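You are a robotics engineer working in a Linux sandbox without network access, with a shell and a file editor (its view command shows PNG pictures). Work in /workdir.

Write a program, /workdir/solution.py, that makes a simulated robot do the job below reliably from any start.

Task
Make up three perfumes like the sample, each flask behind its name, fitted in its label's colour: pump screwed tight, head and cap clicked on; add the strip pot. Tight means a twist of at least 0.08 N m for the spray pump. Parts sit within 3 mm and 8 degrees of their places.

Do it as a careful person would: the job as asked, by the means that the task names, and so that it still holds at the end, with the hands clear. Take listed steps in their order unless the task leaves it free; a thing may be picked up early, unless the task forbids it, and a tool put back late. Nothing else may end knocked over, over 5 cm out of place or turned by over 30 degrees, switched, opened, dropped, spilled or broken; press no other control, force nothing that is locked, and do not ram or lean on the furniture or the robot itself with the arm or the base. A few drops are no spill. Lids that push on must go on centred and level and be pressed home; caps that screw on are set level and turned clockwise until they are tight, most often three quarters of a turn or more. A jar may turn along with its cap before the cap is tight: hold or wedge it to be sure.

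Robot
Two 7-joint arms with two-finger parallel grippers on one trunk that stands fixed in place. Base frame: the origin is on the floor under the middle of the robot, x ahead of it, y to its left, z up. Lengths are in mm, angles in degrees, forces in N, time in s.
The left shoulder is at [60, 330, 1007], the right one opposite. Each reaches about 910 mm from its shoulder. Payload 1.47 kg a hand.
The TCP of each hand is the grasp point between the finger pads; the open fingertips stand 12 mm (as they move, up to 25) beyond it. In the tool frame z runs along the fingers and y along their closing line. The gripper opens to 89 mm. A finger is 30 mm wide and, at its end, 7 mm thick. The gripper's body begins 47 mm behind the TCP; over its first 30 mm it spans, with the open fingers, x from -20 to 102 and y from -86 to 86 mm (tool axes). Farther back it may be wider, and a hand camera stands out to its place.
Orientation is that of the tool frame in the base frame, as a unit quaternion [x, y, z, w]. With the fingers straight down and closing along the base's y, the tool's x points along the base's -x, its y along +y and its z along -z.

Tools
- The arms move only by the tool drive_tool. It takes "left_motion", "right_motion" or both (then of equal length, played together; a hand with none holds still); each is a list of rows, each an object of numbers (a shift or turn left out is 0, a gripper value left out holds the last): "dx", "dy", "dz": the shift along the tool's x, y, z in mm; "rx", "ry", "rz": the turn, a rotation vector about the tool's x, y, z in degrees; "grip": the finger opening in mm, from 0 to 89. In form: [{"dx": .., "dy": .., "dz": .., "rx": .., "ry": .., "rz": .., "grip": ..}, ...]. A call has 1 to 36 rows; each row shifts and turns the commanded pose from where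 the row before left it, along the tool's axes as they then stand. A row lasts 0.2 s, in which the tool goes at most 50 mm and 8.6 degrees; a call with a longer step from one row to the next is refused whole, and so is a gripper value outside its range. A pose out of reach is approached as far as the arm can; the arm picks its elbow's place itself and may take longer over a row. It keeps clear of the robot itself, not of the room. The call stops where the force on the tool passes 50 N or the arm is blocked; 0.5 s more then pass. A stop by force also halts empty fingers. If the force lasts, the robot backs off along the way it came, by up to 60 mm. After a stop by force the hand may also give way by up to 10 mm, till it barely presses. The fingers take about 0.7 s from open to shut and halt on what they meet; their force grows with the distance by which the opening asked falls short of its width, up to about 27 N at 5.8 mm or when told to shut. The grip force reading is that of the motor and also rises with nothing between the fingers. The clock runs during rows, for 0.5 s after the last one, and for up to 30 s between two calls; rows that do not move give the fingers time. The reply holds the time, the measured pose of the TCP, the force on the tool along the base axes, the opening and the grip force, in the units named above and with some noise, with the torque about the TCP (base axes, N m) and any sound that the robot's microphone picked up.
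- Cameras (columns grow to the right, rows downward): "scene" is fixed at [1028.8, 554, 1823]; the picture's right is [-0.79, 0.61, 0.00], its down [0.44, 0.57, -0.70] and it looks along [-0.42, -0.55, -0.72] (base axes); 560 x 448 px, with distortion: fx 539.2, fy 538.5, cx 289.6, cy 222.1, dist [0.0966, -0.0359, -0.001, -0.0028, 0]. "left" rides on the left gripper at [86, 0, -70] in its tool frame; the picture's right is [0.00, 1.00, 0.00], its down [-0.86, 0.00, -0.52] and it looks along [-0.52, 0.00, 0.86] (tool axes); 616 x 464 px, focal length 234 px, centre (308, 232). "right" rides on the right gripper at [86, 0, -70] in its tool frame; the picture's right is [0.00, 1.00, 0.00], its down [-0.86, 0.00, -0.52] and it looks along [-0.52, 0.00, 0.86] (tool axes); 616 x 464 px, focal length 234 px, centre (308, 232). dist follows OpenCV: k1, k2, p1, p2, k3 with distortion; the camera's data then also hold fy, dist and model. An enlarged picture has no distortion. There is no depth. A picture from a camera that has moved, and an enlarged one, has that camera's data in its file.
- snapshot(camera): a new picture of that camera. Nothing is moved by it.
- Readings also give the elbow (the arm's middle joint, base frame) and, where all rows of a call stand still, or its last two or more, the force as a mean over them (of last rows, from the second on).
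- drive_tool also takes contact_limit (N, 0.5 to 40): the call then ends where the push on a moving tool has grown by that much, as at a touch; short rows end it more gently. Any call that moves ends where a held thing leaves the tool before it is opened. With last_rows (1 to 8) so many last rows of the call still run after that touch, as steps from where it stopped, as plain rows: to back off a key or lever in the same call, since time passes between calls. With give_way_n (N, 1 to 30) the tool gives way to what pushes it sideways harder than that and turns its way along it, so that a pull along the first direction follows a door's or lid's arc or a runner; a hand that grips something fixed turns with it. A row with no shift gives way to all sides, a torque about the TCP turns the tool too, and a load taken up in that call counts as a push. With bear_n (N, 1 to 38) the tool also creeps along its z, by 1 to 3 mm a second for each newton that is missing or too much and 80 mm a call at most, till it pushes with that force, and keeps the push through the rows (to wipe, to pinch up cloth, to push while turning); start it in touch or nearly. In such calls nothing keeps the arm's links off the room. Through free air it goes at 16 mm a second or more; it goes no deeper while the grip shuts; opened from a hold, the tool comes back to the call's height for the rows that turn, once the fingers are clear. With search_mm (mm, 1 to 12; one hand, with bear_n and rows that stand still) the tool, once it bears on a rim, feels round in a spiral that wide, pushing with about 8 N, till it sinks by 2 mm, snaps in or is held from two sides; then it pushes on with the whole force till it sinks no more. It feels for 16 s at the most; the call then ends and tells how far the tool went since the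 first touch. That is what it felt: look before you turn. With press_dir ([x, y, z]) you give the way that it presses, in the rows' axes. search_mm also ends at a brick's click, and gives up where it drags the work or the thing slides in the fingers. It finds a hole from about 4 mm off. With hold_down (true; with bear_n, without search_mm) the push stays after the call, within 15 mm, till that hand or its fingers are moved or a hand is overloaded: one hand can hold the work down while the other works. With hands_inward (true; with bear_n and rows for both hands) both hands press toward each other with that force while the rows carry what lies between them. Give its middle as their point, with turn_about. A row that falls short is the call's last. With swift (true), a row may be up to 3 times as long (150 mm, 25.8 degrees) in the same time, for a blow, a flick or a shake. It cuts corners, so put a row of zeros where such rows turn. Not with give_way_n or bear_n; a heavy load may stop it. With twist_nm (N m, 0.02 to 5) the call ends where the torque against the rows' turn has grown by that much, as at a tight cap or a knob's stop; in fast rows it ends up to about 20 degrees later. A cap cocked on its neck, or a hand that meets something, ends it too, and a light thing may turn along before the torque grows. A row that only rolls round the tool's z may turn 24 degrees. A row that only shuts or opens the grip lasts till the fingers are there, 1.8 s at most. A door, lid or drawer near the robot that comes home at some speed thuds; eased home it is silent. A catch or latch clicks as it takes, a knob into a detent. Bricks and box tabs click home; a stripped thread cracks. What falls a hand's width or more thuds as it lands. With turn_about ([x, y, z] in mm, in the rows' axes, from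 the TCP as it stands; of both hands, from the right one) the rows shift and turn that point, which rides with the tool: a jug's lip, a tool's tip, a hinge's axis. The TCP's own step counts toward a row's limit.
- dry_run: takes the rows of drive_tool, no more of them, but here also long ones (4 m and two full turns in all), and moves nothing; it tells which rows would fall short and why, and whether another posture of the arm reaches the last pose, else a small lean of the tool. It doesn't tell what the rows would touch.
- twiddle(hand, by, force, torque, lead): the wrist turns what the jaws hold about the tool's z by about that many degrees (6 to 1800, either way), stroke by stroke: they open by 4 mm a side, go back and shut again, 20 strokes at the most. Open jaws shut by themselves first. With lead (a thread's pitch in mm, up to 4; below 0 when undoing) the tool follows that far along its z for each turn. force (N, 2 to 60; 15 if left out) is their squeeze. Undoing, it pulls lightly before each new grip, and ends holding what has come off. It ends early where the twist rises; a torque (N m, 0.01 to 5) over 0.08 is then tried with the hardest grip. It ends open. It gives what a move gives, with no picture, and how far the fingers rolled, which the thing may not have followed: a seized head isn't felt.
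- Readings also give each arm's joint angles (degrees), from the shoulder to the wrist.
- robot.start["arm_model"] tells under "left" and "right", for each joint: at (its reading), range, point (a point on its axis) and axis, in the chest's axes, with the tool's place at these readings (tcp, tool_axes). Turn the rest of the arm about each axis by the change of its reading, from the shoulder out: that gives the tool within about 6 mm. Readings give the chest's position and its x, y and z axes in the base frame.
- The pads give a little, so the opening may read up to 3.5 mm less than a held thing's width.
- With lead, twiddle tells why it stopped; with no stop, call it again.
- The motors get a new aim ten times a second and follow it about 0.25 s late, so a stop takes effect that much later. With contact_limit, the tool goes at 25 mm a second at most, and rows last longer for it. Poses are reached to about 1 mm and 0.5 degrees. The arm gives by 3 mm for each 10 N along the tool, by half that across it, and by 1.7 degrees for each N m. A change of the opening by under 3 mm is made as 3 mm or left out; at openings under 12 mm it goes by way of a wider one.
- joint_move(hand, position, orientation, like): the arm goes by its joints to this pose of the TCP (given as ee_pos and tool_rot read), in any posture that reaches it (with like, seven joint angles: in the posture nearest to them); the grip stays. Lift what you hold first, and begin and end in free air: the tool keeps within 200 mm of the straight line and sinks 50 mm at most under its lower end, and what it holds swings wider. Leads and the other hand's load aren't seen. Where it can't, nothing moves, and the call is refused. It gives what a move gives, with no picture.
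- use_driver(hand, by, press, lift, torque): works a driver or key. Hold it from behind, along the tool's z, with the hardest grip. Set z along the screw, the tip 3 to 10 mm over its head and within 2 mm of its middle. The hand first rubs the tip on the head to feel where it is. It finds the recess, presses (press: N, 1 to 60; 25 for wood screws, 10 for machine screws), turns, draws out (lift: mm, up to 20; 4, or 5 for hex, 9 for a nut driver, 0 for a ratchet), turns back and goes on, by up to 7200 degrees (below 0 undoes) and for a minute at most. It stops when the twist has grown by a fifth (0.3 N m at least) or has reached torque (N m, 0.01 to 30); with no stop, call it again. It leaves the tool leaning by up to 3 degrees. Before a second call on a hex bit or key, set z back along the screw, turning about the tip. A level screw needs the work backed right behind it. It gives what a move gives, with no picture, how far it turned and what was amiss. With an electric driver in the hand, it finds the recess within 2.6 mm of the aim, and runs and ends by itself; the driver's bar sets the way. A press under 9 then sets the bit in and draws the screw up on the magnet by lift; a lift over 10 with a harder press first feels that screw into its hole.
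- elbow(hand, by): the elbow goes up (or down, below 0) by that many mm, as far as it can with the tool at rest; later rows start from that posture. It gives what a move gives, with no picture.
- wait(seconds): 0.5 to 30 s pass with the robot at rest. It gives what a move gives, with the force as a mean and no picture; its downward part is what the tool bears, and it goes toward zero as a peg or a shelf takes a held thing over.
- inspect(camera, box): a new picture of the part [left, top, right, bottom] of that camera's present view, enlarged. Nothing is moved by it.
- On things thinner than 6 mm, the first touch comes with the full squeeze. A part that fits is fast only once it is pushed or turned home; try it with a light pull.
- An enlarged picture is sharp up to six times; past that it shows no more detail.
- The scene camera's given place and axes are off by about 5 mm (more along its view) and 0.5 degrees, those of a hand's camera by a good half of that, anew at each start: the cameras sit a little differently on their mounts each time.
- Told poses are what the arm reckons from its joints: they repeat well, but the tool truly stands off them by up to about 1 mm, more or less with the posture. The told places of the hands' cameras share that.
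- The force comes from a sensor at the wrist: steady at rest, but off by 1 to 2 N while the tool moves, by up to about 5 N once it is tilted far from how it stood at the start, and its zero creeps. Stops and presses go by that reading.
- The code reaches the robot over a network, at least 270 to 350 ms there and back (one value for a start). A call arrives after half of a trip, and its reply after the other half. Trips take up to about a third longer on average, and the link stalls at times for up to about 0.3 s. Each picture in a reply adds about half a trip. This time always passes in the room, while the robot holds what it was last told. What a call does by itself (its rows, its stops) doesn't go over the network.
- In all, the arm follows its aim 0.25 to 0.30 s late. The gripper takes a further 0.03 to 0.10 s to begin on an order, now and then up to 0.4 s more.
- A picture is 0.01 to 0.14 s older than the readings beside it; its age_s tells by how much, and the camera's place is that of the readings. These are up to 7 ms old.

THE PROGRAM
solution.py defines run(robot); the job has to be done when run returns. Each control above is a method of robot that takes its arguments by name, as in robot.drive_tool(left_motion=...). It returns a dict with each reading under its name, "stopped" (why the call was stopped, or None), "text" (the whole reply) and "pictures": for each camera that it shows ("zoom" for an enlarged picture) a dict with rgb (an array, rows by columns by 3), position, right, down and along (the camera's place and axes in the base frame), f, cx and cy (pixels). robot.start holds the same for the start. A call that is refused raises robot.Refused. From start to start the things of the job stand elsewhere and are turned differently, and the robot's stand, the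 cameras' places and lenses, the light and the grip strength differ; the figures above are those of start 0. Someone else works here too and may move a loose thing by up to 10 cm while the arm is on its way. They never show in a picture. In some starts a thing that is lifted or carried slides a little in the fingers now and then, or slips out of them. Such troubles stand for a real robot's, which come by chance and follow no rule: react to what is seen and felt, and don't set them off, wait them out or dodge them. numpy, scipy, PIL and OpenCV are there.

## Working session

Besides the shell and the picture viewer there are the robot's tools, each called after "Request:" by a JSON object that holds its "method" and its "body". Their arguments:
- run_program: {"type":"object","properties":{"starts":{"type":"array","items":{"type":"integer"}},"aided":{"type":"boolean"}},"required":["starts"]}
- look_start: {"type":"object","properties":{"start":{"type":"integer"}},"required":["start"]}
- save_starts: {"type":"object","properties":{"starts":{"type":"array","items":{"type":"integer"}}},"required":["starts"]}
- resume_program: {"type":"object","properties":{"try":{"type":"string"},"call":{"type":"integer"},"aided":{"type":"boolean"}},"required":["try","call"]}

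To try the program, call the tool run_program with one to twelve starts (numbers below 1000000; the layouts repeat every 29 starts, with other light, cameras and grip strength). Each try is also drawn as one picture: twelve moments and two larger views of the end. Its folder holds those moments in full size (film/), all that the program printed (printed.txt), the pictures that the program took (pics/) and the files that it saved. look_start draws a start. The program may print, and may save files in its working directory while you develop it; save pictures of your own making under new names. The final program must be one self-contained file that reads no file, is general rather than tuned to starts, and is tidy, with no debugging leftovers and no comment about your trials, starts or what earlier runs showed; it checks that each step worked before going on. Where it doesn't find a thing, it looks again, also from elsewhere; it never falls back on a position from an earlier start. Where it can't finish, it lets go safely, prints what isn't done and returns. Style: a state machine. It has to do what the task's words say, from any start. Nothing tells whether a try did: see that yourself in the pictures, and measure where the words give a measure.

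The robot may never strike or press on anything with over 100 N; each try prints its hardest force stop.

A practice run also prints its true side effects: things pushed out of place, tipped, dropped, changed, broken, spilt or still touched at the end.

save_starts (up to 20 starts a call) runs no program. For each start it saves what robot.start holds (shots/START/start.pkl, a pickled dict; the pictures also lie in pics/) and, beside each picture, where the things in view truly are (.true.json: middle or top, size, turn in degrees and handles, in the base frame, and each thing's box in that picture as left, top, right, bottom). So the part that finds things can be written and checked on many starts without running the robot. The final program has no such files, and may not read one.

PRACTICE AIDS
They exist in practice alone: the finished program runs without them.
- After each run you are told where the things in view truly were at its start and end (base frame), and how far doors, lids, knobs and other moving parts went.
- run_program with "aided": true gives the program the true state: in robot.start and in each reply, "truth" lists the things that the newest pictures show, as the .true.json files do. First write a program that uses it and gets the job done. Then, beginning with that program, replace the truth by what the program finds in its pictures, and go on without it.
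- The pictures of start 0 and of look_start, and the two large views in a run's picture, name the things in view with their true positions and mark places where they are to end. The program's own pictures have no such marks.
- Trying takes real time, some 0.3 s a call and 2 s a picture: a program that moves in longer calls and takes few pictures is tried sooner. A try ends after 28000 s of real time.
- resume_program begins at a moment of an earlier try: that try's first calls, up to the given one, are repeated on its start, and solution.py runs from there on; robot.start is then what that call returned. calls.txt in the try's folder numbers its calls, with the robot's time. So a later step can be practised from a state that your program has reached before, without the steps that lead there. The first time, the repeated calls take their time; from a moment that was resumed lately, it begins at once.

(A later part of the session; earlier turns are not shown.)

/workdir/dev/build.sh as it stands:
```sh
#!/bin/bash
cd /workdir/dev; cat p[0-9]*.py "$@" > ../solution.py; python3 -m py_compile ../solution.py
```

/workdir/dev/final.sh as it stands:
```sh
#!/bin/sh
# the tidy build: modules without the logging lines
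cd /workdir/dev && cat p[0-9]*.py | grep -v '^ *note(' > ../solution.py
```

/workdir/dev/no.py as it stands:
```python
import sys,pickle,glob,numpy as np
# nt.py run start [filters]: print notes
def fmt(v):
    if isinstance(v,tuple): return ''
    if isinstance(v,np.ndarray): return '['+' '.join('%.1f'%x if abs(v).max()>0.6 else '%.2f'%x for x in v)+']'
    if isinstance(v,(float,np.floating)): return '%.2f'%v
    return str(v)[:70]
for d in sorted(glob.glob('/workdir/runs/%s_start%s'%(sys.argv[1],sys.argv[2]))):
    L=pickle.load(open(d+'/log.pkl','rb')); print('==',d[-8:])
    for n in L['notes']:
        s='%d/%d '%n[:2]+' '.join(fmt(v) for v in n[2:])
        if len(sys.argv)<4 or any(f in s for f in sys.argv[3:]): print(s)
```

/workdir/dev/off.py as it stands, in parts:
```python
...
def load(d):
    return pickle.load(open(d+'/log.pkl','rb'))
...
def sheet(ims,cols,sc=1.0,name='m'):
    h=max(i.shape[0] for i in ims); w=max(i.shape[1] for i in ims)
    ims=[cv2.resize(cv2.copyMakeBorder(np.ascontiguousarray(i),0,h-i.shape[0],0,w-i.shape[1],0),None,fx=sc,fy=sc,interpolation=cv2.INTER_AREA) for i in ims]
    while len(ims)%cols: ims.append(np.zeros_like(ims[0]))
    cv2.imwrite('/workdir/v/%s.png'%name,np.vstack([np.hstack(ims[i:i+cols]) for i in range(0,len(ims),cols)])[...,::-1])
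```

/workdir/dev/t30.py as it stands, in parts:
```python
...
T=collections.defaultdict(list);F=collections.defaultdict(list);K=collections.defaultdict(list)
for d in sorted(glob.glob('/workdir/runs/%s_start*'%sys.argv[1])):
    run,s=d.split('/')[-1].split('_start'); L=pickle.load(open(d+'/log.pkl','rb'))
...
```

Request:
{"method": "run_program", "body": {"starts": [212,213,214,215,216,217,218,223,226,229,233,238]}}

```text
start 212: the program ran to its end; ended at 978 s after 559 calls; force stops 0; side effects: none; picture: runs/031_start212/film.png
truly, at the start (base frame, mm): iris flask middle [634.0, 90.0, 799.0], turned 90.0 degrees; cedar flask middle [686.0, 90.0, 799.0], turned -110.0 degrees; rose flask middle [539.0, 105.0, 799.0], turned -110.0 degrees; strip pot middle [547.0, -418.0, 809.0], turned 27.0 degrees; spray pump middle [683.0, -290.0, 805.0], turned -90.0 degrees; spray head middle [551.0, -364.0, 774.0], turned -36.0 degrees; flask cap middle [676.0, 183.0, 782.0], turned -131.0 degrees; spray pump middle [547.0, -290.0, 805.0], turned -90.0 degrees; spray head middle [587.0, -355.0, 774.0], turned -90.0 degrees; flask cap middle [616.0, 168.0, 786.0], turned -90.0 degrees; spray pump middle [615.0, -290.0, 805.0], turned -90.0 degrees; spray head middle [637.0, -355.0, 774.0], turned -90.0 degrees; flask cap middle [546.0, 168.0, 786.0], turned -90.0 degrees; perfume stand middle [592.0, -100.0, 779.0], turned -90.0 degrees; craft board middle [615.0, -100.0, 787.0], turned -90.0 degrees; sample spray middle [702.0, -68.0, 818.0], turned -90.0 degrees
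truly, at the end (base frame, mm): iris flask middle [605.0, -9.0, 807.0], turned 90.0 degrees; cedar flask middle [605.0, -74.0, 807.0], turned -90.0 degrees; rose flask middle [605.0, -140.0, 807.0], turned -91.0 degrees; strip pot middle [605.0, -203.0, 817.0], turned 133.0 degrees; spray pump middle [605.0, -9.0, 819.0], turned -91.0 degrees; spray head middle [605.0, -9.0, 852.0], turned -110.0 degrees; flask cap middle [605.0, -9.0, 847.0], turned 86.0 degrees; spray pump middle [605.0, -74.0, 819.0], turned -71.0 degrees; flask cap middle [605.0, -74.0, 847.0], turned -100.0 degrees; spray pump middle [605.0, -140.0, 819.0], turned -27.0 degrees; flask cap middle [605.0, -140.0, 847.0], turned -23.0 degrees
truly, parts that move: palette lid turns from 0 (shut) to 115 (open) degrees: -0 at the start, -0 to -0 on the way, -0 at the end; right bench drawer slides from 0 (shut) to 280 (open) mm: 0 at the start, 0 to 0 on the way, 0 at the end; left bench drawer slides from 0 (shut) to 280 (open) mm: 0 at the start, 0 to 0 on the way, 0 at the end
push: the gold cap is not on its flask
done: three perfumes and the strip pot are on the stand

start 213: the program ran to its end; ended at 1127 s after 597 calls; force stops 0; side effects: none; picture: runs/031_start213/film.png
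truly, at the start (base frame, mm): iris flask middle [618.0, 210.0, 799.0], turned -8.0 degrees; cedar flask middle [686.0, 190.0, 799.0], turned -110.0 degrees; rose flask middle [546.0, 190.0, 799.0], turned -82.0 degrees; strip pot middle [609.0, -370.0, 775.0], turned 178.0 degrees; spray pump middle [683.0, -190.0, 805.0], turned -90.0 degrees; spray head middle [537.0, -255.0, 774.0], turned -90.0 degrees; flask cap middle [682.0, 252.0, 782.0], turned -116.0 degrees; spray pump middle [547.0, -190.0, 805.0], turned -90.0 degrees; spray head middle [587.0, -255.0, 774.0], turned -90.0 degrees; flask cap middle [616.0, 268.0, 786.0], turned -90.0 degrees; spray pump middle [615.0, -190.0, 805.0], turned -90.0 degrees; spray head middle [651.0, -241.0, 774.0], turned -72.0 degrees; flask cap middle [546.0, 268.0, 786.0], turned -90.0 degrees; nail polish cap middle [760.0, 411.0, 799.0], turned -88.0 degrees; nail polish cap middle [762.0, 457.0, 799.0], turned -102.0 degrees; nail polish bottle middle [760.0, 411.0, 782.0], turned -88.0 degrees
truly, at the end (base frame, mm): iris flask middle [606.0, 91.0, 807.0], turned 90.0 degrees; cedar flask middle [606.0, 25.0, 807.0], turned 90.0 degrees; rose flask middle [606.0, -41.0, 807.0], turned -90.0 degrees; strip pot middle [604.0, -102.0, 817.0], turned -11.0 degrees; flask cap middle [606.0, 91.0, 847.0], turned 103.0 degrees; flask cap middle [606.0, 25.0, 847.0], turned -120.0 degrees; flask cap middle [606.0, -41.0, 847.0], turned -119.0 degrees
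truly, parts that move: palette lid turns from 0 (shut) to 115 (open) degrees: -0 at the start, -0 to -0 on the way, -0 at the end; face brush head turns from 0 (shut) to 360 (open) degrees: 0 at the start, 0 to 0 on the way, 0 at the end; right bench drawer slides from 0 (shut) to 280 (open) mm: 0 at the start, 0 to 0 on the way, 0 at the end; left bench drawer slides from 0 (shut) to 280 (open) mm: 0 at the start, 0 to 0 on the way, 0 at the end
done: three perfumes and the strip pot are on the stand

start 214: the program ran to its end; ended at 1042 s after 593 calls; force stops 0; side effects: none; picture: runs/031_start214/film.png
truly, at the start (base frame, mm): iris flask middle [714.0, 156.0, 799.0], turned 12.0 degrees; cedar flask middle [788.0, 154.0, 799.0], turned -154.0 degrees; rose flask middle [646.0, 140.0, 799.0], turned -82.0 degrees; strip pot middle [655.0, -415.0, 801.0], turned -169.0 degrees; spray pump middle [783.0, -240.0, 805.0], turned -90.0 degrees; spray head middle [637.0, -305.0, 774.0], turned -90.0 degrees; flask cap middle [786.0, 218.0, 786.0], turned -90.0 degrees; spray pump middle [647.0, -240.0, 805.0], turned -90.0 degrees; spray head middle [673.0, -290.0, 774.0], turned 105.0 degrees; flask cap middle [716.0, 218.0, 786.0], turned -90.0 degrees; spray pump middle [715.0, -240.0, 805.0], turned -90.0 degrees; spray head middle [753.0, -295.0, 774.0], turned -66.0 degrees; flask cap middle [646.0, 218.0, 786.0], turned -90.0 degrees; perfume stand middle [692.0, -50.0, 779.0], turned -90.0 degrees; craft board middle [715.0, -50.0, 787.0], turned -90.0 degrees; sample spray middle [802.0, -18.0, 818.0], turned -90.0 degrees
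truly, at the end (base frame, mm): iris flask middle [705.0, 42.0, 807.0], turned 90.0 degrees; cedar flask middle [704.0, -24.0, 807.0], turned -90.0 degrees; rose flask middle [705.0, -90.0, 807.0], turned -90.0 degrees; strip pot middle [705.0, -152.0, 817.0], turned -139.0 degrees; spray pump middle [705.0, 42.0, 819.0], turned -108.0 degrees; spray head middle [705.0, 42.0, 852.0], turned 21.0 degrees; flask cap middle [705.0, 42.0, 847.0], turned -178.0 degrees; spray pump middle [704.0, -24.0, 819.0], turned -36.0 degrees; flask cap middle [704.0, -24.0, 847.0], turned -149.0 degrees; spray pump middle [705.0, -90.0, 819.0], turned -31.0 degrees; flask cap middle [705.0, -90.0, 847.0], turned -93.0 degrees
truly, parts that move: palette lid turns from 0 (shut) to 115 (open) degrees: -0 at the start, -0 to -0 on the way, -0 at the end; right bench drawer slides from 0 (shut) to 280 (open) mm: 0 at the start, 0 to 0 on the way, 0 at the end; left bench drawer slides from 0 (shut) to 280 (open) mm: 0 at the start, 0 to 0 on the way, 0 at the end
done: three perfumes and the strip pot are on the stand

start 215: the program ran to its end; ended at 997 s after 520 calls; force stops 0; side effects: none; picture: runs/031_start215/film.png
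truly, at the start (base frame, mm): iris flask middle [666.0, 190.0, 799.0], turned -75.0 degrees; cedar flask middle [736.0, 190.0, 799.0], turned -110.0 degrees; rose flask middle [596.0, 190.0, 799.0], turned -82.0 degrees; strip pot middle [562.0, 0.0, 809.0], turned -37.0 degrees; spray pump middle [733.0, -190.0, 805.0], turned -90.0 degrees; spray head middle [587.0, -240.0, 774.0], turned -159.0 degrees; flask cap middle [754.0, 258.0, 782.0], turned -107.0 degrees; spray pump middle [597.0, -190.0, 805.0], turned -90.0 degrees; spray head middle [637.0, -255.0, 774.0], turned -90.0 degrees; flask cap middle [666.0, 268.0, 786.0], turned -90.0 degrees; spray pump middle [665.0, -190.0, 805.0], turned -90.0 degrees; spray head middle [687.0, -255.0, 774.0], turned -90.0 degrees; flask cap middle [602.0, 252.0, 782.0], turned -179.0 degrees; perfume stand middle [642.0, 0.0, 779.0], turned -90.0 degrees; craft board middle [665.0, 0.0, 787.0], turned -90.0 degrees
truly, at the end (base frame, mm): iris flask middle [655.0, 92.0, 807.0], turned -89.0 degrees; cedar flask middle [655.0, 26.0, 807.0], turned -90.0 degrees; rose flask middle [655.0, -40.0, 807.0], turned -89.0 degrees; strip pot middle [654.0, -102.0, 817.0], turned 2.0 degrees; spray pump middle [655.0, 92.0, 819.0], turned -104.0 degrees; spray head middle [655.0, 92.0, 852.0], turned -46.0 degrees; flask cap middle [655.0, 92.0, 847.0], turned 79.0 degrees; spray pump middle [655.0, 26.0, 819.0], turned -86.0 degrees; flask cap middle [655.0, 26.0, 847.0], turned -105.0 degrees; spray pump middle [655.0, -40.0, 819.0], turned -1.0 degrees; spray head middle [655.0, -40.0, 852.0], turned -128.0 degrees; flask cap middle [655.0, -40.0, 847.0], turned -79.0 degrees
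truly, parts that move: palette lid turns from 0 (shut) to 115 (open) degrees: -0 at the start, -0 to -0 on the way, -0 at the end; right bench drawer slides from 0 (shut) to 280 (open) mm: 0 at the start, 0 to 0 on the way, 0 at the end; left bench drawer slides from 0 (shut) to 280 (open) mm: 0 at the start, 0 to 0 on the way, 0 at the end
done: three perfumes and the strip pot are on the stand

start 216: the program ran to its end; ended at 997 s after 550 calls; force stops 0; side effects: none; picture: runs/031_start216/film.png
truly, at the start (base frame, mm): iris flask middle [653.0, 55.0, 799.0], turned 131.0 degrees; cedar flask middle [736.0, 40.0, 799.0], turned -110.0 degrees; rose flask middle [596.0, 40.0, 799.0], turned -82.0 degrees; strip pot middle [763.0, -466.0, 809.0], turned 25.0 degrees; spray pump middle [733.0, -340.0, 805.0], turned -90.0 degrees; spray head middle [572.0, -419.0, 774.0], turned -100.0 degrees; flask cap middle [736.0, 118.0, 786.0], turned -90.0 degrees; spray pump middle [597.0, -340.0, 805.0], turned -90.0 degrees; spray head middle [637.0, -405.0, 774.0], turned -90.0 degrees; flask cap middle [648.0, 124.0, 782.0], turned 51.0 degrees; spray pump middle [665.0, -340.0, 805.0], turned -90.0 degrees; spray head middle [687.0, -405.0, 774.0], turned -90.0 degrees; flask cap middle [583.0, 107.0, 782.0], turned 130.0 degrees
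truly, at the end (base frame, mm): iris flask middle [655.0, -58.0, 807.0], turned 90.0 degrees; cedar flask middle [655.0, -124.0, 807.0], turned -90.0 degrees; rose flask middle [655.0, -190.0, 807.0], turned -90.0 degrees; strip pot middle [654.0, -253.0, 817.0], turned 137.0 degrees; spray pump middle [655.0, -58.0, 819.0], turned -117.0 degrees; spray head middle [655.0, -58.0, 852.0], turned -138.0 degrees; flask cap middle [655.0, -58.0, 847.0], turned -165.0 degrees; spray pump middle [655.0, -124.0, 819.0], turned -96.0 degrees; flask cap middle [655.0, -124.0, 847.0], turned -177.0 degrees; spray pump middle [655.0, -190.0, 819.0], turned -28.0 degrees; flask cap middle [655.0, -190.0, 847.0], turned 170.0 degrees
truly, parts that move: palette lid turns from 0 (shut) to 115 (open) degrees: -0 at the start, -0 to -0 on the way, -0 at the end; right bench drawer slides from 0 (shut) to 280 (open) mm: 0 at the start, 0 to 0 on the way, 0 at the end; left bench drawer slides from 0 (shut) to 280 (open) mm: 0 at the start, 0 to 0 on the way, 0 at the end
done: three perfumes and the strip pot are on the stand

start 217: the program ran to its end; ended at 1078 s after 594 calls; force stops 0; side effects: none; picture: runs/031_start217/film.png
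truly, at the start (base frame, mm): iris flask middle [616.0, 240.0, 799.0], turned -75.0 degrees; cedar flask middle [686.0, 240.0, 799.0], turned -110.0 degrees; rose flask middle [546.0, 240.0, 799.0], turned -82.0 degrees; strip pot middle [569.0, -333.0, 801.0], turned -100.0 degrees; spray pump middle [683.0, -140.0, 805.0], turned -90.0 degrees; spray head middle [537.0, -205.0, 774.0], turned -90.0 degrees; flask cap middle [692.0, 332.0, 782.0], turned 156.0 degrees; spray pump middle [547.0, -140.0, 805.0], turned -90.0 degrees; spray head middle [590.0, -222.0, 774.0], turned 52.0 degrees; flask cap middle [616.0, 318.0, 786.0], turned -90.0 degrees; spray pump middle [615.0, -140.0, 805.0], turned -90.0 degrees; spray head middle [637.0, -205.0, 774.0], turned -90.0 degrees; flask cap middle [546.0, 318.0, 786.0], turned -90.0 degrees; perfume stand middle [593.0, 50.0, 779.0], turned -90.0 degrees; craft board middle [615.0, 50.0, 787.0], turned -90.0 degrees; sample spray middle [703.0, 82.0, 818.0], turned -90.0 degrees
truly, at the end (base frame, mm): iris flask middle [606.0, 141.0, 807.0], turned -90.0 degrees; cedar flask middle [605.0, 76.0, 807.0], turned 90.0 degrees; rose flask middle [604.0, 10.0, 807.0], turned -90.0 degrees; strip pot middle [604.0, -53.0, 817.0], turned -73.0 degrees; spray pump middle [606.0, 141.0, 819.0], turned -134.0 degrees; spray head middle [606.0, 141.0, 853.0], turned -100.0 degrees; flask cap middle [606.0, 141.0, 847.0], turned 48.0 degrees; spray pump middle [605.0, 76.0, 819.0], turned -49.0 degrees; spray head middle [605.0, 76.0, 852.0], turned -25.0 degrees; flask cap middle [605.0, 76.0, 847.0], turned -62.0 degrees; spray pump middle [604.0, 10.0, 819.0], turned -160.0 degrees; flask cap middle [604.0, 10.0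, 847.0], turned 7.0 degrees
truly, parts that move: palette lid turns from 0 (shut) to 115 (open) degrees: -0 at the start, -0 to -0 on the way, -0 at the end; right bench drawer slides from 0 (shut) to 280 (open) mm: 0 at the start, 0 to 0 on the way, 0 at the end; left bench drawer slides from 0 (shut) to 280 (open) mm: 0 at the start, 0 to 0 on the way, 0 at the end
look: the red cap is not where it was seen
carry: the left hand was stopped: stopped in row 7 (left hand): the held thing left the tool; the commanded pose is now the measured one
done: three perfumes and the strip pot are on the stand

start 218: the program ran to its end; ended at 972 s after 537 calls; force stops 0; side effects: none; picture: runs/031_start218/film.png
truly, at the start (base frame, mm): iris flask middle [607.0, 130.0, 799.0], turned 7.0 degrees; cedar flask middle [674.0, 126.0, 799.0], turned 118.0 degrees; rose flask middle [545.0, 140.0, 799.0], turned -82.0 degrees; strip pot middle [510.0, -334.0, 809.0], turned 0.0 degrees; spray pump middle [684.0, -240.0, 805.0], turned -90.0 degrees; spray head middle [523.0, -291.0, 774.0], turned 131.0 degrees; flask cap middle [685.0, 218.0, 786.0], turned -90.0 degrees; spray pump middle [548.0, -240.0, 805.0], turned -90.0 degrees; spray head middle [588.0, -305.0, 774.0], turned -90.0 degrees; flask cap middle [611.0, 201.0, 782.0], turned 97.0 degrees; spray pump middle [616.0, -240.0, 805.0], turned -90.0 degrees; spray head middle [638.0, -305.0, 774.0], turned -90.0 degrees; flask cap middle [530.0, 220.0, 782.0], turned -165.0 degrees; perfume stand middle [593.0, -50.0, 779.0], turned -90.0 degrees; craft board middle [615.0, -50.0, 787.0], turned -90.0 degrees; sample spray middle [702.0, -18.0, 818.0], turned -90.0 degrees
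truly, at the end (base frame, mm): iris flask middle [606.0, 42.0, 807.0], turned -90.0 degrees; cedar flask middle [606.0, -24.0, 807.0], turned 90.0 degrees; rose flask middle [606.0, -89.0, 807.0], turned -90.0 degrees; strip pot middle [604.0, -152.0, 817.0], turned 18.0 degrees; spray pump middle [606.0, 42.0, 819.0], turned -77.0 degrees; spray head middle [606.0, 42.0, 852.0], turned 99.0 degrees; flask cap middle [606.0, 42.0, 847.0], turned -15.0 degrees; spray pump middle [606.0, -24.0, 819.0], turned -125.0 degrees; flask cap middle [606.0, -24.0, 847.0], turned 77.0 degrees; spray pump middle [606.0, -89.0, 819.0], turned -176.0 degrees; spray head middle [606.0, -89.0, 853.0], turned -162.0 degrees; flask cap middle [606.0, -89.0, 847.0], turned -47.0 degrees
truly, parts that move: palette lid turns from 0 (shut) to 115 (open) degrees: -0 at the start, -0 to -0 on the way, -0 at the end; right bench drawer slides from 0 (shut) to 280 (open) mm: 0 at the start, 0 to 0 on the way, 0 at the end; face brush head turns from 0 (shut) to 360 (open) degrees: 0 at the start, 0 to 0 on the way, 0 at the end; left bench drawer slides from 0 (shut) to 280 (open) mm: 0 at the start, 0 to 0 on the way, 0 at the end
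done: three perfumes and the strip pot are on the stand

start 223: the program ran to its end; ended at 1023 s after 552 calls; force stops 0; side effects: none; picture: runs/031_start223/film.png
truly, at the start (base frame, mm): iris flask middle [616.0, 240.0, 799.0], turned -75.0 degrees; cedar flask middle [686.0, 240.0, 799.0], turned -110.0 degrees; rose flask middle [546.0, 240.0, 799.0], turned -82.0 degrees; strip pot middle [685.0, -364.0, 801.0], turned 176.0 degrees; spray pump middle [683.0, -140.0, 805.0], turned -90.0 degrees; spray head middle [553.0, -203.0, 774.0], turned -28.0 degrees; flask cap middle [686.0, 318.0, 786.0], turned -90.0 degrees; spray pump middle [547.0, -140.0, 805.0], turned -90.0 degrees; spray head middle [587.0, -205.0, 774.0], turned -90.0 degrees; flask cap middle [605.0, 323.0, 782.0], turned -157.0 degrees; spray pump middle [604.0, -169.0, 779.0], turned 135.0 degrees; spray head middle [637.0, -205.0, 774.0], turned -90.0 degrees; flask cap middle [541.0, 334.0, 782.0], turned -75.0 degrees; perfume stand middle [593.0, 50.0, 779.0], turned -90.0 degrees; craft board middle [615.0, 50.0, 787.0], turned -90.0 degrees; sample spray middle [703.0, 82.0, 818.0], turned -90.0 degrees
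truly, at the end (base frame, mm): iris flask middle [605.0, 142.0, 807.0], turned -90.0 degrees; cedar flask middle [605.0, 75.0, 807.0], turned 90.0 degrees; rose flask middle [604.0, 10.0, 807.0], turned -90.0 degrees; strip pot middle [604.0, -52.0, 817.0], turned -43.0 degrees; spray pump middle [605.0, 142.0, 819.0], turned -70.0 degrees; spray head middle [605.0, 142.0, 852.0], turned -20.0 degrees; flask cap middle [605.0, 142.0, 847.0], turned -100.0 degrees; spray pump middle [605.0, 75.0, 819.0], turned 31.0 degrees; flask cap middle [605.0, 75.0, 847.0], turned -137.0 degrees; spray pump middle [604.0, 10.0, 819.0], turned 104.0 degrees; flask cap middle [604.0, 10.0, 847.0], turned -119.0 degrees
truly, parts that move: palette lid turns from 0 (shut) to 115 (open) degrees: -0 at the start, -0 to -0 on the way, -0 at the end; right bench drawer slides from 0 (shut) to 280 (open) mm: 0 at the start, 0 to 0 on the way, 0 at the end; left bench drawer slides from 0 (shut) to 280 (open) mm: 0 at the start, 0 to 0 on the way, 0 at the end
done: three perfumes and the strip pot are on the stand

start 226: the program ran to its end; ended at 1133 s after 604 calls; force stops 0; side effects: none; picture: runs/031_start226/film.png
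truly, at the start (base frame, mm): iris flask middle [616.0, 90.0, 799.0], turned -75.0 degrees; cedar flask middle [672.0, 110.0, 799.0], turned -12.0 degrees; rose flask middle [552.0, 110.0, 799.0], turned -123.0 degrees; strip pot middle [652.0, -469.0, 775.0], turned 2.0 degrees; spray pump middle [702.0, -260.0, 778.0], turned 79.0 degrees; spray head middle [537.0, -355.0, 774.0], turned -90.0 degrees; flask cap middle [686.0, 168.0, 786.0], turned -90.0 degrees; spray pump middle [547.0, -290.0, 805.0], turned -90.0 degrees; spray head middle [587.0, -355.0, 774.0], turned -90.0 degrees; flask cap middle [626.0, 165.0, 782.0], turned 167.0 degrees; spray pump middle [615.0, -290.0, 805.0], turned -90.0 degrees; spray head middle [637.0, -355.0, 774.0], turned -90.0 degrees; flask cap middle [546.0, 168.0, 786.0], turned -90.0 degrees; perfume stand middle [592.0, -100.0, 779.0], turned -90.0 degrees; craft board middle [615.0, -100.0, 787.0], turned -90.0 degrees; sample spray middle [702.0, -68.0, 818.0], turned -90.0 degrees
truly, at the end (base frame, mm): iris flask middle [605.0, -8.0, 807.0], turned -90.0 degrees; cedar flask middle [604.0, -75.0, 807.0], turned 90.0 degrees; rose flask middle [605.0, -140.0, 807.0], turned -90.0 degrees; strip pot middle [604.0, -202.0, 817.0], turned -171.0 degrees; spray pump middle [605.0, -8.0, 819.0], turned 91.0 degrees; spray head middle [605.0, -8.0, 853.0], turned -25.0 degrees; flask cap middle [605.0, -8.0, 847.0], turned -121.0 degrees; spray pump middle [604.0, -75.0, 819.0], turned -141.0 degrees; flask cap middle [604.0, -75.0, 847.0], turned -59.0 degrees; spray pump middle [605.0, -140.0, 819.0], turned -168.0 degrees; flask cap middle [605.0, -140.0, 847.0], turned -135.0 degrees
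truly, parts that move: palette lid turns from 0 (shut) to 115 (open) degrees: -0 at the start, -0 to -0 on the way, -0 at the end; right bench drawer slides from 0 (shut) to 280 (open) mm: 0 at the start, 0 to 0 on the way, 0 at the end; left bench drawer slides from 0 (shut) to 280 (open) mm: 0 at the start, 0 to 0 on the way, 0 at the end
carry: the left hand was stopped: stopped in row 6 (left hand): the held thing left the tool; the commanded pose is now the measured one
done: three perfumes and the strip pot are on the stand

start 229: the program ran to its end; ended at 1034 s after 548 calls; force stops 0; side effects: none; picture: runs/031_start229/film.png
truly, at the start (base frame, mm): iris flask middle [615.0, 140.0, 799.0], turned -75.0 degrees; cedar flask middle [686.0, 140.0, 799.0], turned -110.0 degrees; rose flask middle [545.0, 140.0, 799.0], turned -82.0 degrees; strip pot middle [674.0, -340.0, 809.0], turned -85.0 degrees; spray pump middle [684.0, -240.0, 805.0], turned -90.0 degrees; spray head middle [538.0, -305.0, 774.0], turned -90.0 degrees; flask cap middle [686.0, 218.0, 786.0], turned -90.0 degrees; spray pump middle [529.0, -218.0, 779.0], turned 36.0 degrees; spray head middle [588.0, -305.0, 774.0], turned -90.0 degrees; flask cap middle [616.0, 218.0, 786.0], turned -90.0 degrees; spray pump middle [616.0, -240.0, 805.0], turned -90.0 degrees; spray head middle [638.0, -305.0, 774.0], turned -90.0 degrees; flask cap middle [536.0, 221.0, 782.0], turned -107.0 degrees; perfume stand middle [593.0, -50.0, 779.0], turned -90.0 degrees; craft board middle [615.0, -50.0, 787.0], turned -90.0 degrees; sample spray middle [702.0, -18.0, 818.0], turned -90.0 degrees
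truly, at the end (base frame, mm): iris flask middle [606.0, 42.0, 807.0], turned -90.0 degrees; cedar flask middle [605.0, -24.0, 807.0], turned 90.0 degrees; rose flask middle [605.0, -90.0, 807.0], turned -91.0 degrees; strip pot middle [604.0, -152.0, 817.0], turned -27.0 degrees; spray pump middle [606.0, 42.0, 819.0], turned -94.0 degrees; spray head middle [606.0, 42.0, 852.0], turned -93.0 degrees; flask cap middle [606.0, 42.0, 847.0], turned -104.0 degrees; spray pump middle [605.0, -24.0, 819.0], turned -163.0 degrees; flask cap middle [605.0, -24.0, 847.0], turned -80.0 degrees; spray pump middle [605.0, -90.0, 819.0], turned -14.0 degrees; flask cap middle [605.0, -90.0, 847.0], turned -78.0 degrees
truly, parts that move: palette lid turns from 0 (shut) to 115 (open) degrees: -0 at the start, -0 to -0 on the way, -0 at the end; right bench drawer slides from 0 (shut) to 280 (open) mm: 0 at the start, 0 to 0 on the way, 0 at the end; left bench drawer slides from 0 (shut) to 280 (open) mm: 0 at the start, 0 to 0 on the way, 0 at the end
done: three perfumes and the strip pot are on the stand

start 233: the program ran to its end; ended at 1013 s after 547 calls; force stops 0; side effects: none; picture: runs/031_start233/film.png
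truly, at the start (base frame, mm): iris flask middle [648.0, 195.0, 799.0], turned 26.0 degrees; cedar flask middle [736.0, 190.0, 799.0], turned -110.0 degrees; rose flask middle [596.0, 190.0, 799.0], turned -82.0 degrees; strip pot middle [650.0, -304.0, 809.0], turned -115.0 degrees; spray pump middle [733.0, -190.0, 805.0], turned -90.0 degrees; spray head middle [587.0, -255.0, 774.0], turned -90.0 degrees; flask cap middle [736.0, 268.0, 786.0], turned -90.0 degrees; spray pump middle [611.0, -163.0, 779.0], turned 46.0 degrees; spray head middle [653.0, -241.0, 774.0], turned 77.0 degrees; flask cap middle [666.0, 268.0, 786.0], turned -90.0 degrees; spray pump middle [665.0, -190.0, 805.0], turned -90.0 degrees; spray head middle [687.0, -255.0, 774.0], turned -90.0 degrees; flask cap middle [605.0, 256.0, 782.0], turned 95.0 degrees
truly, at the end (base frame, mm): iris flask middle [656.0, 92.0, 807.0], turned -90.0 degrees; cedar flask middle [655.0, 26.0, 807.0], turned -90.0 degrees; rose flask middle [654.0, -40.0, 807.0], turned -90.0 degrees; strip pot middle [654.0, -102.0, 817.0], turned 21.0 degrees; flask cap middle [656.0, 92.0, 847.0], turned 137.0 degrees; flask cap middle [655.0, 26.0, 847.0], turned -160.0 degrees; flask cap middle [654.0, -40.0, 847.0], turned -177.0 degrees
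truly, parts that move: palette lid turns from 0 (shut) to 115 (open) degrees: -0 at the start, -0 to -0 on the way, -0 at the end; right bench drawer slides from 0 (shut) to 280 (open) mm: 0 at the start, 0 to 0 on the way, 0 at the end; left bench drawer slides from 0 (shut) to 280 (open) mm: 0 at the start, 0 to 0 on the way, 0 at the end
pick: the gold head is not where it was seen
done: three perfumes and the strip pot are on the stand

start 238: the program ran to its end; ended at 1088 s after 603 calls; force stops 0; side effects: none; picture: runs/031_start238/film.png
truly, at the start (base frame, mm): iris flask middle [616.0, 140.0, 799.0], turned -75.0 degrees; cedar flask middle [686.0, 140.0, 799.0], turned -110.0 degrees; rose flask middle [546.0, 140.0, 799.0], turned -82.0 degrees; strip pot middle [516.0, -346.0, 809.0], turned 78.0 degrees; spray pump middle [683.0, -240.0, 805.0], turned -90.0 degrees; spray head middle [537.0, -305.0, 774.0], turned -90.0 degrees; flask cap middle [686.0, 218.0, 786.0], turned -90.0 degrees; spray pump middle [535.0, -267.0, 779.0], turned 84.0 degrees; spray head middle [587.0, -305.0, 774.0], turned -90.0 degrees; flask cap middle [616.0, 218.0, 786.0], turned -90.0 degrees; spray pump middle [631.0, -265.0, 779.0], turned 140.0 degrees; spray head middle [637.0, -305.0, 774.0], turned -90.0 degrees; flask cap middle [546.0, 218.0, 786.0], turned -90.0 degrees; perfume stand middle [592.0, -50.0, 779.0], turned -90.0 degrees; craft board middle [615.0, -50.0, 787.0], turned -90.0 degrees; sample spray middle [702.0, -18.0, 818.0], turned -90.0 degrees
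truly, at the end (base frame, mm): iris flask middle [605.0, 42.0, 807.0], turned -90.0 degrees; cedar flask middle [605.0, -24.0, 807.0], turned 90.0 degrees; rose flask middle [605.0, -90.0, 807.0], turned -90.0 degrees; strip pot middle [604.0, -152.0, 817.0], turned -160.0 degrees; spray pump middle [605.0, 42.0, 819.0], turned -94.0 degrees; spray head middle [605.0, 42.0, 853.0], turned -125.0 degrees; flask cap middle [605.0, 42.0, 847.0], turned -91.0 degrees; spray pump middle [605.0, -24.0, 819.0], turned -159.0 degrees; flask cap middle [605.0, -24.0, 847.0], turned -1.0 degrees; flask cap middle [605.0, -90.0, 847.0], turned -47.0 degrees
truly, parts that move: palette lid turns from 0 (shut) to 115 (open) degrees: -0 at the start, -0 to -0 on the way, -0 at the end; face brush head turns from 0 (shut) to 360 (open) degrees: 0 at the start, 0 to 0 on the way, 0 at the end; right bench drawer slides from 0 (shut) to 280 (open) mm: 0 at the start, 0 to 0 on the way, 0 at the end; left bench drawer slides from 0 (shut) to 280 (open) mm: 0 at the start, 0 to 0 on the way, 0 at the end
carry: there is no way for the red cap
done: three perfumes and the strip pot are on the stand
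```

```bash
cd /workdir/runs; ls 031_start212 031_start212/film; head -5 031_start212/calls.txt; for d in 031_start*; do echo $d $(grep -c -i "torque" $d/calls.txt) $(grep -c -i "click\|snap" $d/calls.txt); done; cut -d' ' -f3- 031_start212/calls.txt | sed 's/[0-9.]\+/N/g' | sort | uniq -c | sort -rn | head
```

```text
031_start212:
calls.txt
film
film.png
pics
printed.txt
solution.py

031_start212/film:
00_0s.png
01_33s.png
02_56s.png
03_115s.png
04_170s.png
05_248s.png
06_314s.png
07_437s.png
08_603s.png
09_787s.png
10_875s.png
11_978s.png
1 0.2 s dry_run
2 5.6 s drive_tool
3 5.9 s dry_run
4 11.3 s drive_tool
5 11.6 s inspect
031_start212 0 0
031_start213 0 0
031_start214 0 0
031_start215 0 0
031_start216 0 0
031_start217 0 0
031_start218 0 0
031_start223 0 0
031_start226 0 0
031_start229 0 0
031_start233 0 0
031_start238 0 0
    367 s drive_tool
    112 s dry_run
     80 s inspect
```

View /workdir/runs/031_start212/film.png

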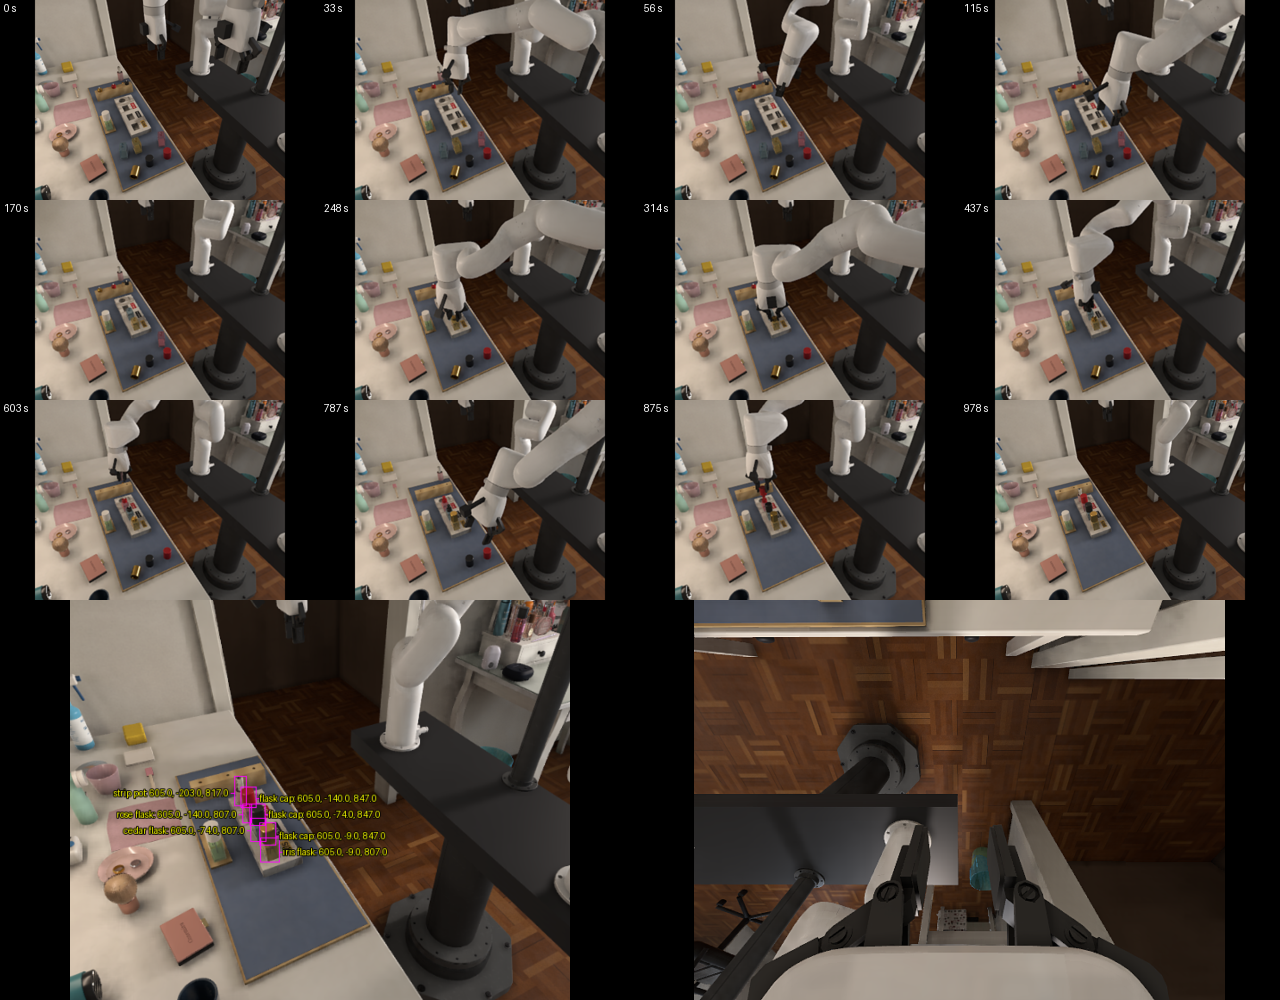

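```bash
cd /workdir/dev; ls ../runs/031_start212/pics | grep png | tr '\n' ' '; cat > fin.py <<'EOF'
from off import *
ims=[]
for d in sorted(glob.glob('/workdir/runs/%s_start*'%sys.argv[1])):
    P=sorted(glob.glob(d+'/pics/*zoom*.png'))[-4:]
    for p in P: ims.append(cv2.putText(np.clip(cv2.imread(p)[...,::-1]*1.25,0,255).astype(np.uint8),d.split('start')[-1],(8,50),0,1.6,(255,255,0),3))
sheet(ims,8,0.32)
EOF
python3 fin.py 031
```

```text
000_left.png 000_right.png 000_scene.png 007_zoom.png 010_zoom.png 014_zoom.png 017_zoom.png 021_zoom.png 026_zoom.png 029_zoom.png 033_zoom.png 036_zoom.png 040_zoom.png 046_zoom.png 050_zoom.png 053_zoom.png 057_zoom.png 061_zoom.png 064_zoom.png 068_zoom.png 071_zoom.png 075_zoom.png 082_zoom.png 086_zoom.png 089_zoom.png 098_zoom.png 102_zoom.png 106_zoom.png 109_zoom.png 118_zoom.png 121_zoom.png 130_zoom.png 133_zoom.png 142_zoom.png 145_zoom.png 151_zoom.png 153_zoom.png 216_zoom.png 220_zoom.png 223_zoom.png 278_zoom.png 282_zoom.png 284_zoom.png 338_zoom.png 343_zoom.png 345_zoom.png 359_zoom.png 363_zoom.png 365_zoom.png 383_zoom.png 387_zoom.png 389_zoom.png 407_zoom.png 410_zoom.png 413_zoom.png 417_zoom.png 420_zoom.png 451_zoom.png 454_zoom.png 457_zoom.png 460_zoom.png 465_zoom.png 468_zoom.png 471_zoom.png 474_zoom.png 477_zoom.png 482_zoom.png 484_zoom.png 516_zoom.png 522_zoom.png 528_zoom.png 530_zoom.png 560_zoom.png 563_zoom.png 583_zoom.png 588_zoom.png 592_zoom.png 594_zoom.png 602_zoom.png 606_zoom.png 607_zoom.png 608_zoom.png 609_zoom.png 
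```

View /workdir/v/m.png

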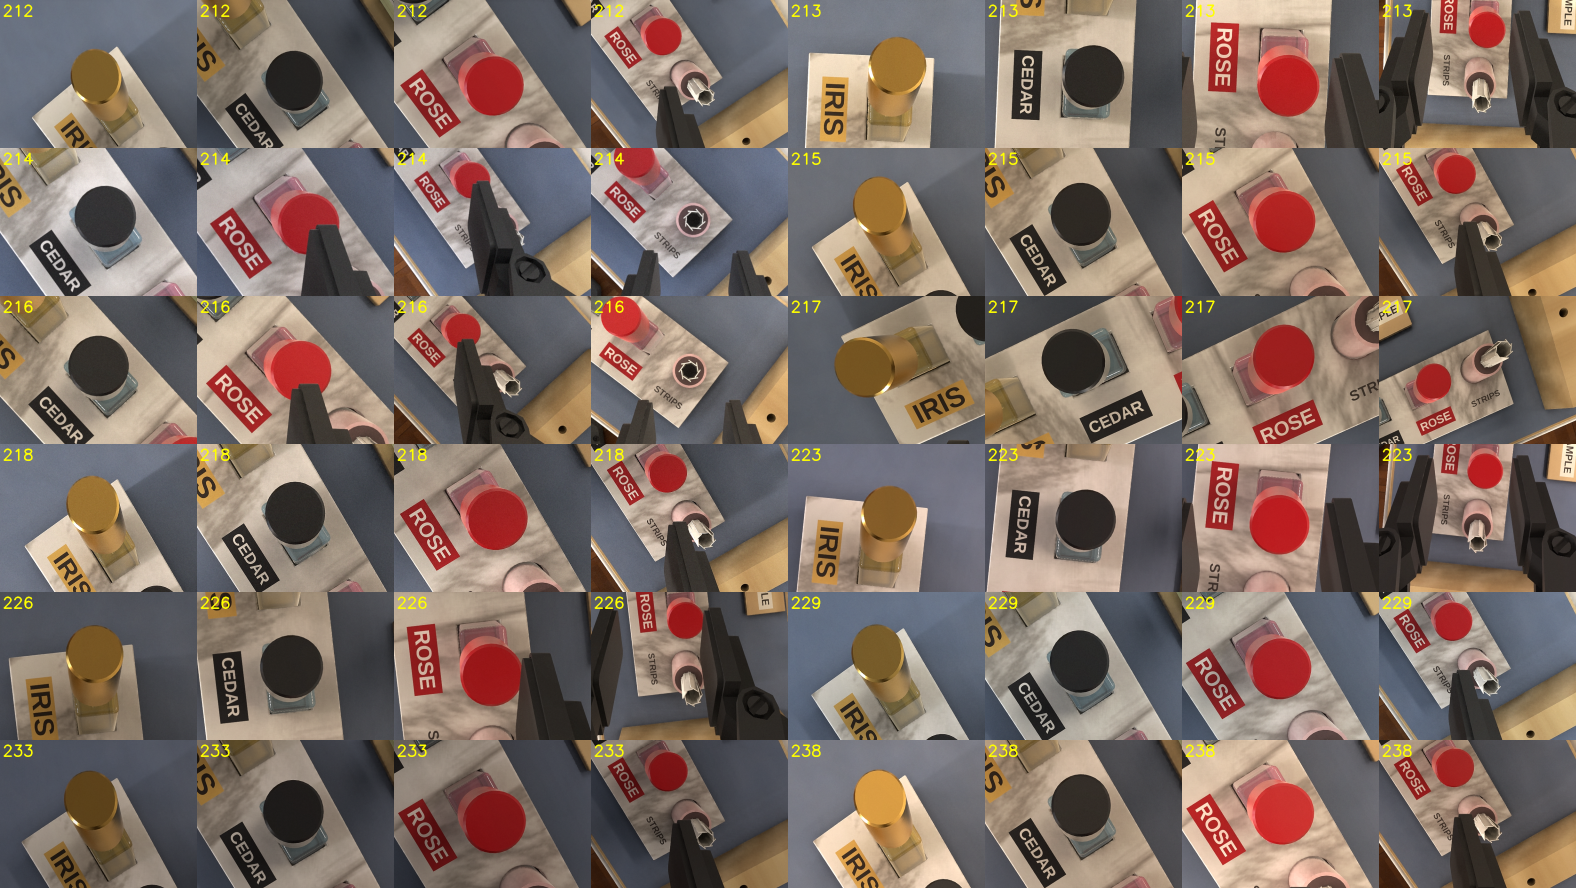

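```bash
cd /workdir/dev; ./build.sh dbg.py
```

```text
(no output)
```

Request:
{"method": "run_program", "body": {"starts": [212,238], "aided": true}}

```text
start 212: the program ran to its end; ended at 927 s after 522 calls; force stops 0; side effects: none; picture: runs/032_start212/film.png
truly, at the start (base frame, mm): iris flask middle [634.0, 90.0, 799.0], turned 90.0 degrees; cedar flask middle [686.0, 90.0, 799.0], turned -110.0 degrees; rose flask middle [539.0, 105.0, 799.0], turned -110.0 degrees; strip pot middle [547.0, -418.0, 809.0], turned 27.0 degrees; spray pump middle [683.0, -290.0, 805.0], turned -90.0 degrees; spray head middle [551.0, -364.0, 774.0], turned -36.0 degrees; flask cap middle [676.0, 183.0, 782.0], turned -131.0 degrees; spray pump middle [547.0, -290.0, 805.0], turned -90.0 degrees; spray head middle [587.0, -355.0, 774.0], turned -90.0 degrees; flask cap middle [616.0, 168.0, 786.0], turned -90.0 degrees; spray pump middle [615.0, -290.0, 805.0], turned -90.0 degrees; spray head middle [637.0, -355.0, 774.0], turned -90.0 degrees; flask cap middle [546.0, 168.0, 786.0], turned -90.0 degrees; perfume stand middle [592.0, -100.0, 779.0], turned -90.0 degrees; craft board middle [615.0, -100.0, 787.0], turned -90.0 degrees; sample spray middle [702.0, -68.0, 818.0], turned -90.0 degrees
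truly, at the end (base frame, mm): iris flask middle [605.0, -8.0, 807.0], turned 90.0 degrees; cedar flask middle [606.0, -74.0, 807.0], turned -90.0 degrees; rose flask middle [605.0, -140.0, 807.0], turned -90.0 degrees; strip pot middle [605.0, -202.0, 817.0], turned -107.0 degrees; spray pump middle [605.0, -8.0, 819.0], turned -134.0 degrees; spray head middle [606.0, -8.0, 853.0], turned -93.0 degrees; flask cap middle [605.0, -8.0, 847.0], turned 62.0 degrees; spray pump middle [606.0, -74.0, 819.0], turned -20.0 degrees; flask cap middle [606.0, -74.0, 847.0], turned -143.0 degrees; spray pump middle [605.0, -140.0, 819.0], turned -27.0 degrees; flask cap middle [605.0, -140.0, 847.0], turned -161.0 degrees
truly, parts that move: palette lid turns from 0 (shut) to 115 (open) degrees: -0 at the start, -0 to -0 on the way, -0 at the end; right bench drawer slides from 0 (shut) to 280 (open) mm: 0 at the start, 0 to 0 on the way, 0 at the end; left bench drawer slides from 0 (shut) to 280 (open) mm: 0 at the start, 0 to 0 on the way, 0 at the end
done: three perfumes and the strip pot are on the stand
calls 522 t 926.8 cpu 51

start 238: the program ran to its end; ended at 1004 s after 554 calls; force stops 0; side effects: none; picture: runs/032_start238/film.png
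truly, at the start (base frame, mm): iris flask middle [616.0, 140.0, 799.0], turned -75.0 degrees; cedar flask middle [686.0, 140.0, 799.0], turned -110.0 degrees; rose flask middle [546.0, 140.0, 799.0], turned -82.0 degrees; strip pot middle [516.0, -346.0, 809.0], turned 78.0 degrees; spray pump middle [683.0, -240.0, 805.0], turned -90.0 degrees; spray head middle [537.0, -305.0, 774.0], turned -90.0 degrees; flask cap middle [686.0, 218.0, 786.0], turned -90.0 degrees; spray pump middle [535.0, -267.0, 779.0], turned 84.0 degrees; spray head middle [587.0, -305.0, 774.0], turned -90.0 degrees; flask cap middle [616.0, 218.0, 786.0], turned -90.0 degrees; spray pump middle [631.0, -265.0, 779.0], turned 140.0 degrees; spray head middle [637.0, -305.0, 774.0], turned -90.0 degrees; flask cap middle [546.0, 218.0, 786.0], turned -90.0 degrees; perfume stand middle [592.0, -50.0, 779.0], turned -90.0 degrees; craft board middle [615.0, -50.0, 787.0], turned -90.0 degrees; sample spray middle [702.0, -18.0, 818.0], turned -90.0 degrees
truly, at the end (base frame, mm): iris flask middle [605.0, 41.0, 807.0], turned -91.0 degrees; cedar flask middle [605.0, -24.0, 807.0], turned 90.0 degrees; rose flask middle [605.0, -91.0, 807.0], turned -89.0 degrees; strip pot middle [605.0, -153.0, 817.0], turned 138.0 degrees; spray pump middle [605.0, 41.0, 819.0], turned -60.0 degrees; spray head middle [605.0, 41.0, 853.0], turned -103.0 degrees; flask cap middle [605.0, 41.0, 847.0], turned -170.0 degrees; spray pump middle [605.0, -24.0, 819.0], turned -157.0 degrees; flask cap middle [605.0, -24.0, 847.0], turned -129.0 degrees; flask cap middle [605.0, -91.0, 847.0], turned -90.0 degrees
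truly, parts that move: palette lid turns from 0 (shut) to 115 (open) degrees: -0 at the start, -0 to -0 on the way, -0 at the end; right bench drawer slides from 0 (shut) to 280 (open) mm: 0 at the start, 0 to 0 on the way, 0 at the end; left bench drawer slides from 0 (shut) to 280 (open) mm: 0 at the start, 0 to 0 on the way, 0 at the end
done: three perfumes and the strip pot are on the stand
calls 554 t 1003.9 cpu 61
```

```bash
cd /workdir/dev; ./final.sh; python3 - <<'EOF'
import pickle,numpy as np
for s in (212,238):
    L=pickle.load(open('/workdir/runs/032_start%d/log.pkl'%s,'rb'))
    for n in L['notes']:
        if n[2]=='stroke' and n[6]: print(s,n[3],round(n[4]),round(n[5]),n[6][20:95],n[7][2])
        if n[2] in('pressed','pushed'): print(s,n[2:5],np.round(n[5],1))
EOF
python3 no.py 032 238 "plan red cap" "plan black cap"; sed -n 383,418p ../runs/031_start212/calls.txt | tr '\n' ';'; python3 - <<'EOF'
import os; os.chdir('/workdir/dev')
from off import *
sheet([cv2.imread('/workdir/runs/031_start212/pics/%d_zoom.png'%i)[...,::-1] for i in(420,451,457,516,563,583)],3,0.55)
EOF
```

```text
212 gold pump 34 1084 ft hand): the torque grew by the amount asked; the commanded pose is now th 0.01
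212 gold pump 5 1089 ft hand): the torque grew by the amount asked; the commanded pose is now th -0.12
212 black pump 32 1082 ght hand): the torque grew by the amount asked; the commanded pose is now t 0.0
212 black pump 4 1086 ght hand): the torque grew by the amount asked; the commanded pose is now t -0.11
212 red pump 31 1079 ght hand): the torque grew by the amount asked; the commanded pose is now t -0.01
212 red pump 5 1085 ght hand): the torque grew by the amount asked; the commanded pose is now t -0.11
212 ('pressed', 'gold head', True) -4.3
212 ('pressed', 'black head', True) -5.3
212 ('pressed', 'red head', True) -4.4
212 ('pressed', 'gold cap', False) -10.9
212 ('pushed', 'gold cap', True) [ 1.5 -1.  -0.3]
212 ('pressed', 'black cap', False) -10.9
212 ('pushed', 'black cap', True) [ 0.1 -0.3 -0.1]
212 ('pressed', 'red cap', False) -10.8
212 ('pushed', 'red cap', True) [-0.8 -0.4  0.1]
238 gold pump 26 1076 ft hand): the torque grew by the amount asked; the commanded pose is now th -0.02
238 gold pump 9 1085 ft hand): the torque grew by the amount asked; the commanded pose is now th -0.13
238 black pump 31 1081 ft hand): the torque grew by the amount asked; the commanded pose is now th -0.01
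238 black pump 8 1089 ft hand): the torque grew by the amount asked; the commanded pose is now th -0.06
238 red pump 31 1080 ght hand): the torque grew by the amount asked; the commanded pose is now t 0.0
238 red pump 7 1088 ght hand): the torque grew by the amount asked; the commanded pose is now t -0.1
238 ('pressed', 'gold head', True) -4.5
238 ('pressed', 'black head', True) -5.0
238 ('pressed', 'red head', True) -2.6
238 ('pressed', 'gold cap', False) -10.6
238 ('pushed', 'gold cap', True) [-0.3 -0.3 -0.9]
238 ('pressed', 'black cap', False) -10.9
238 ('pushed', 'black cap', True) [-0.   0.6 -0.4]
238 ('pressed', 'red cap', False) -10.7
238 ('pushed', 'red cap', True) [-0.5 -0.4 -0.1]
== start238
447/59 plan black cap 0 l1.3 0/-23>0/-41 w28
488/63 plan red cap 0 l1.5 9/-50>10/-23 w28
383 723.6 s drive_tool;384 724.6 s drive_tool;385 725.7 s drive_tool;386 726.7 s drive_tool;387 727.7 s drive_tool;388 728.8 s drive_tool;389 730.0 s drive_tool;390 731.6 s drive_tool;391 732.1 s dry_run;392 737.0 s drive_tool;393 737.3 s dry_run;394 737.6 s dry_run;395 742.6 s drive_tool;396 743.6 s drive_tool;397 745.9 s drive_tool;398 747.5 s drive_tool;399 748.6 s drive_tool;400 749.6 s drive_tool;401 749.9 s dry_run;402 752.5 s drive_tool;403 752.8 s inspect;404 753.3 s dry_run;405 755.1 s drive_tool;406 755.4 s inspect;407 755.9 s dry_run;408 757.5 s drive_tool;409 757.8 s inspect;410 758.3 s dry_run;411 760.3 s drive_tool;412 760.6 s inspect;413 761.0 s dry_run;414 764.1 s drive_tool;415 764.4 s dry_run;416 768.8 s drive_tool;417 769.1 s inspect;418 769.6 s dry_run;
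```

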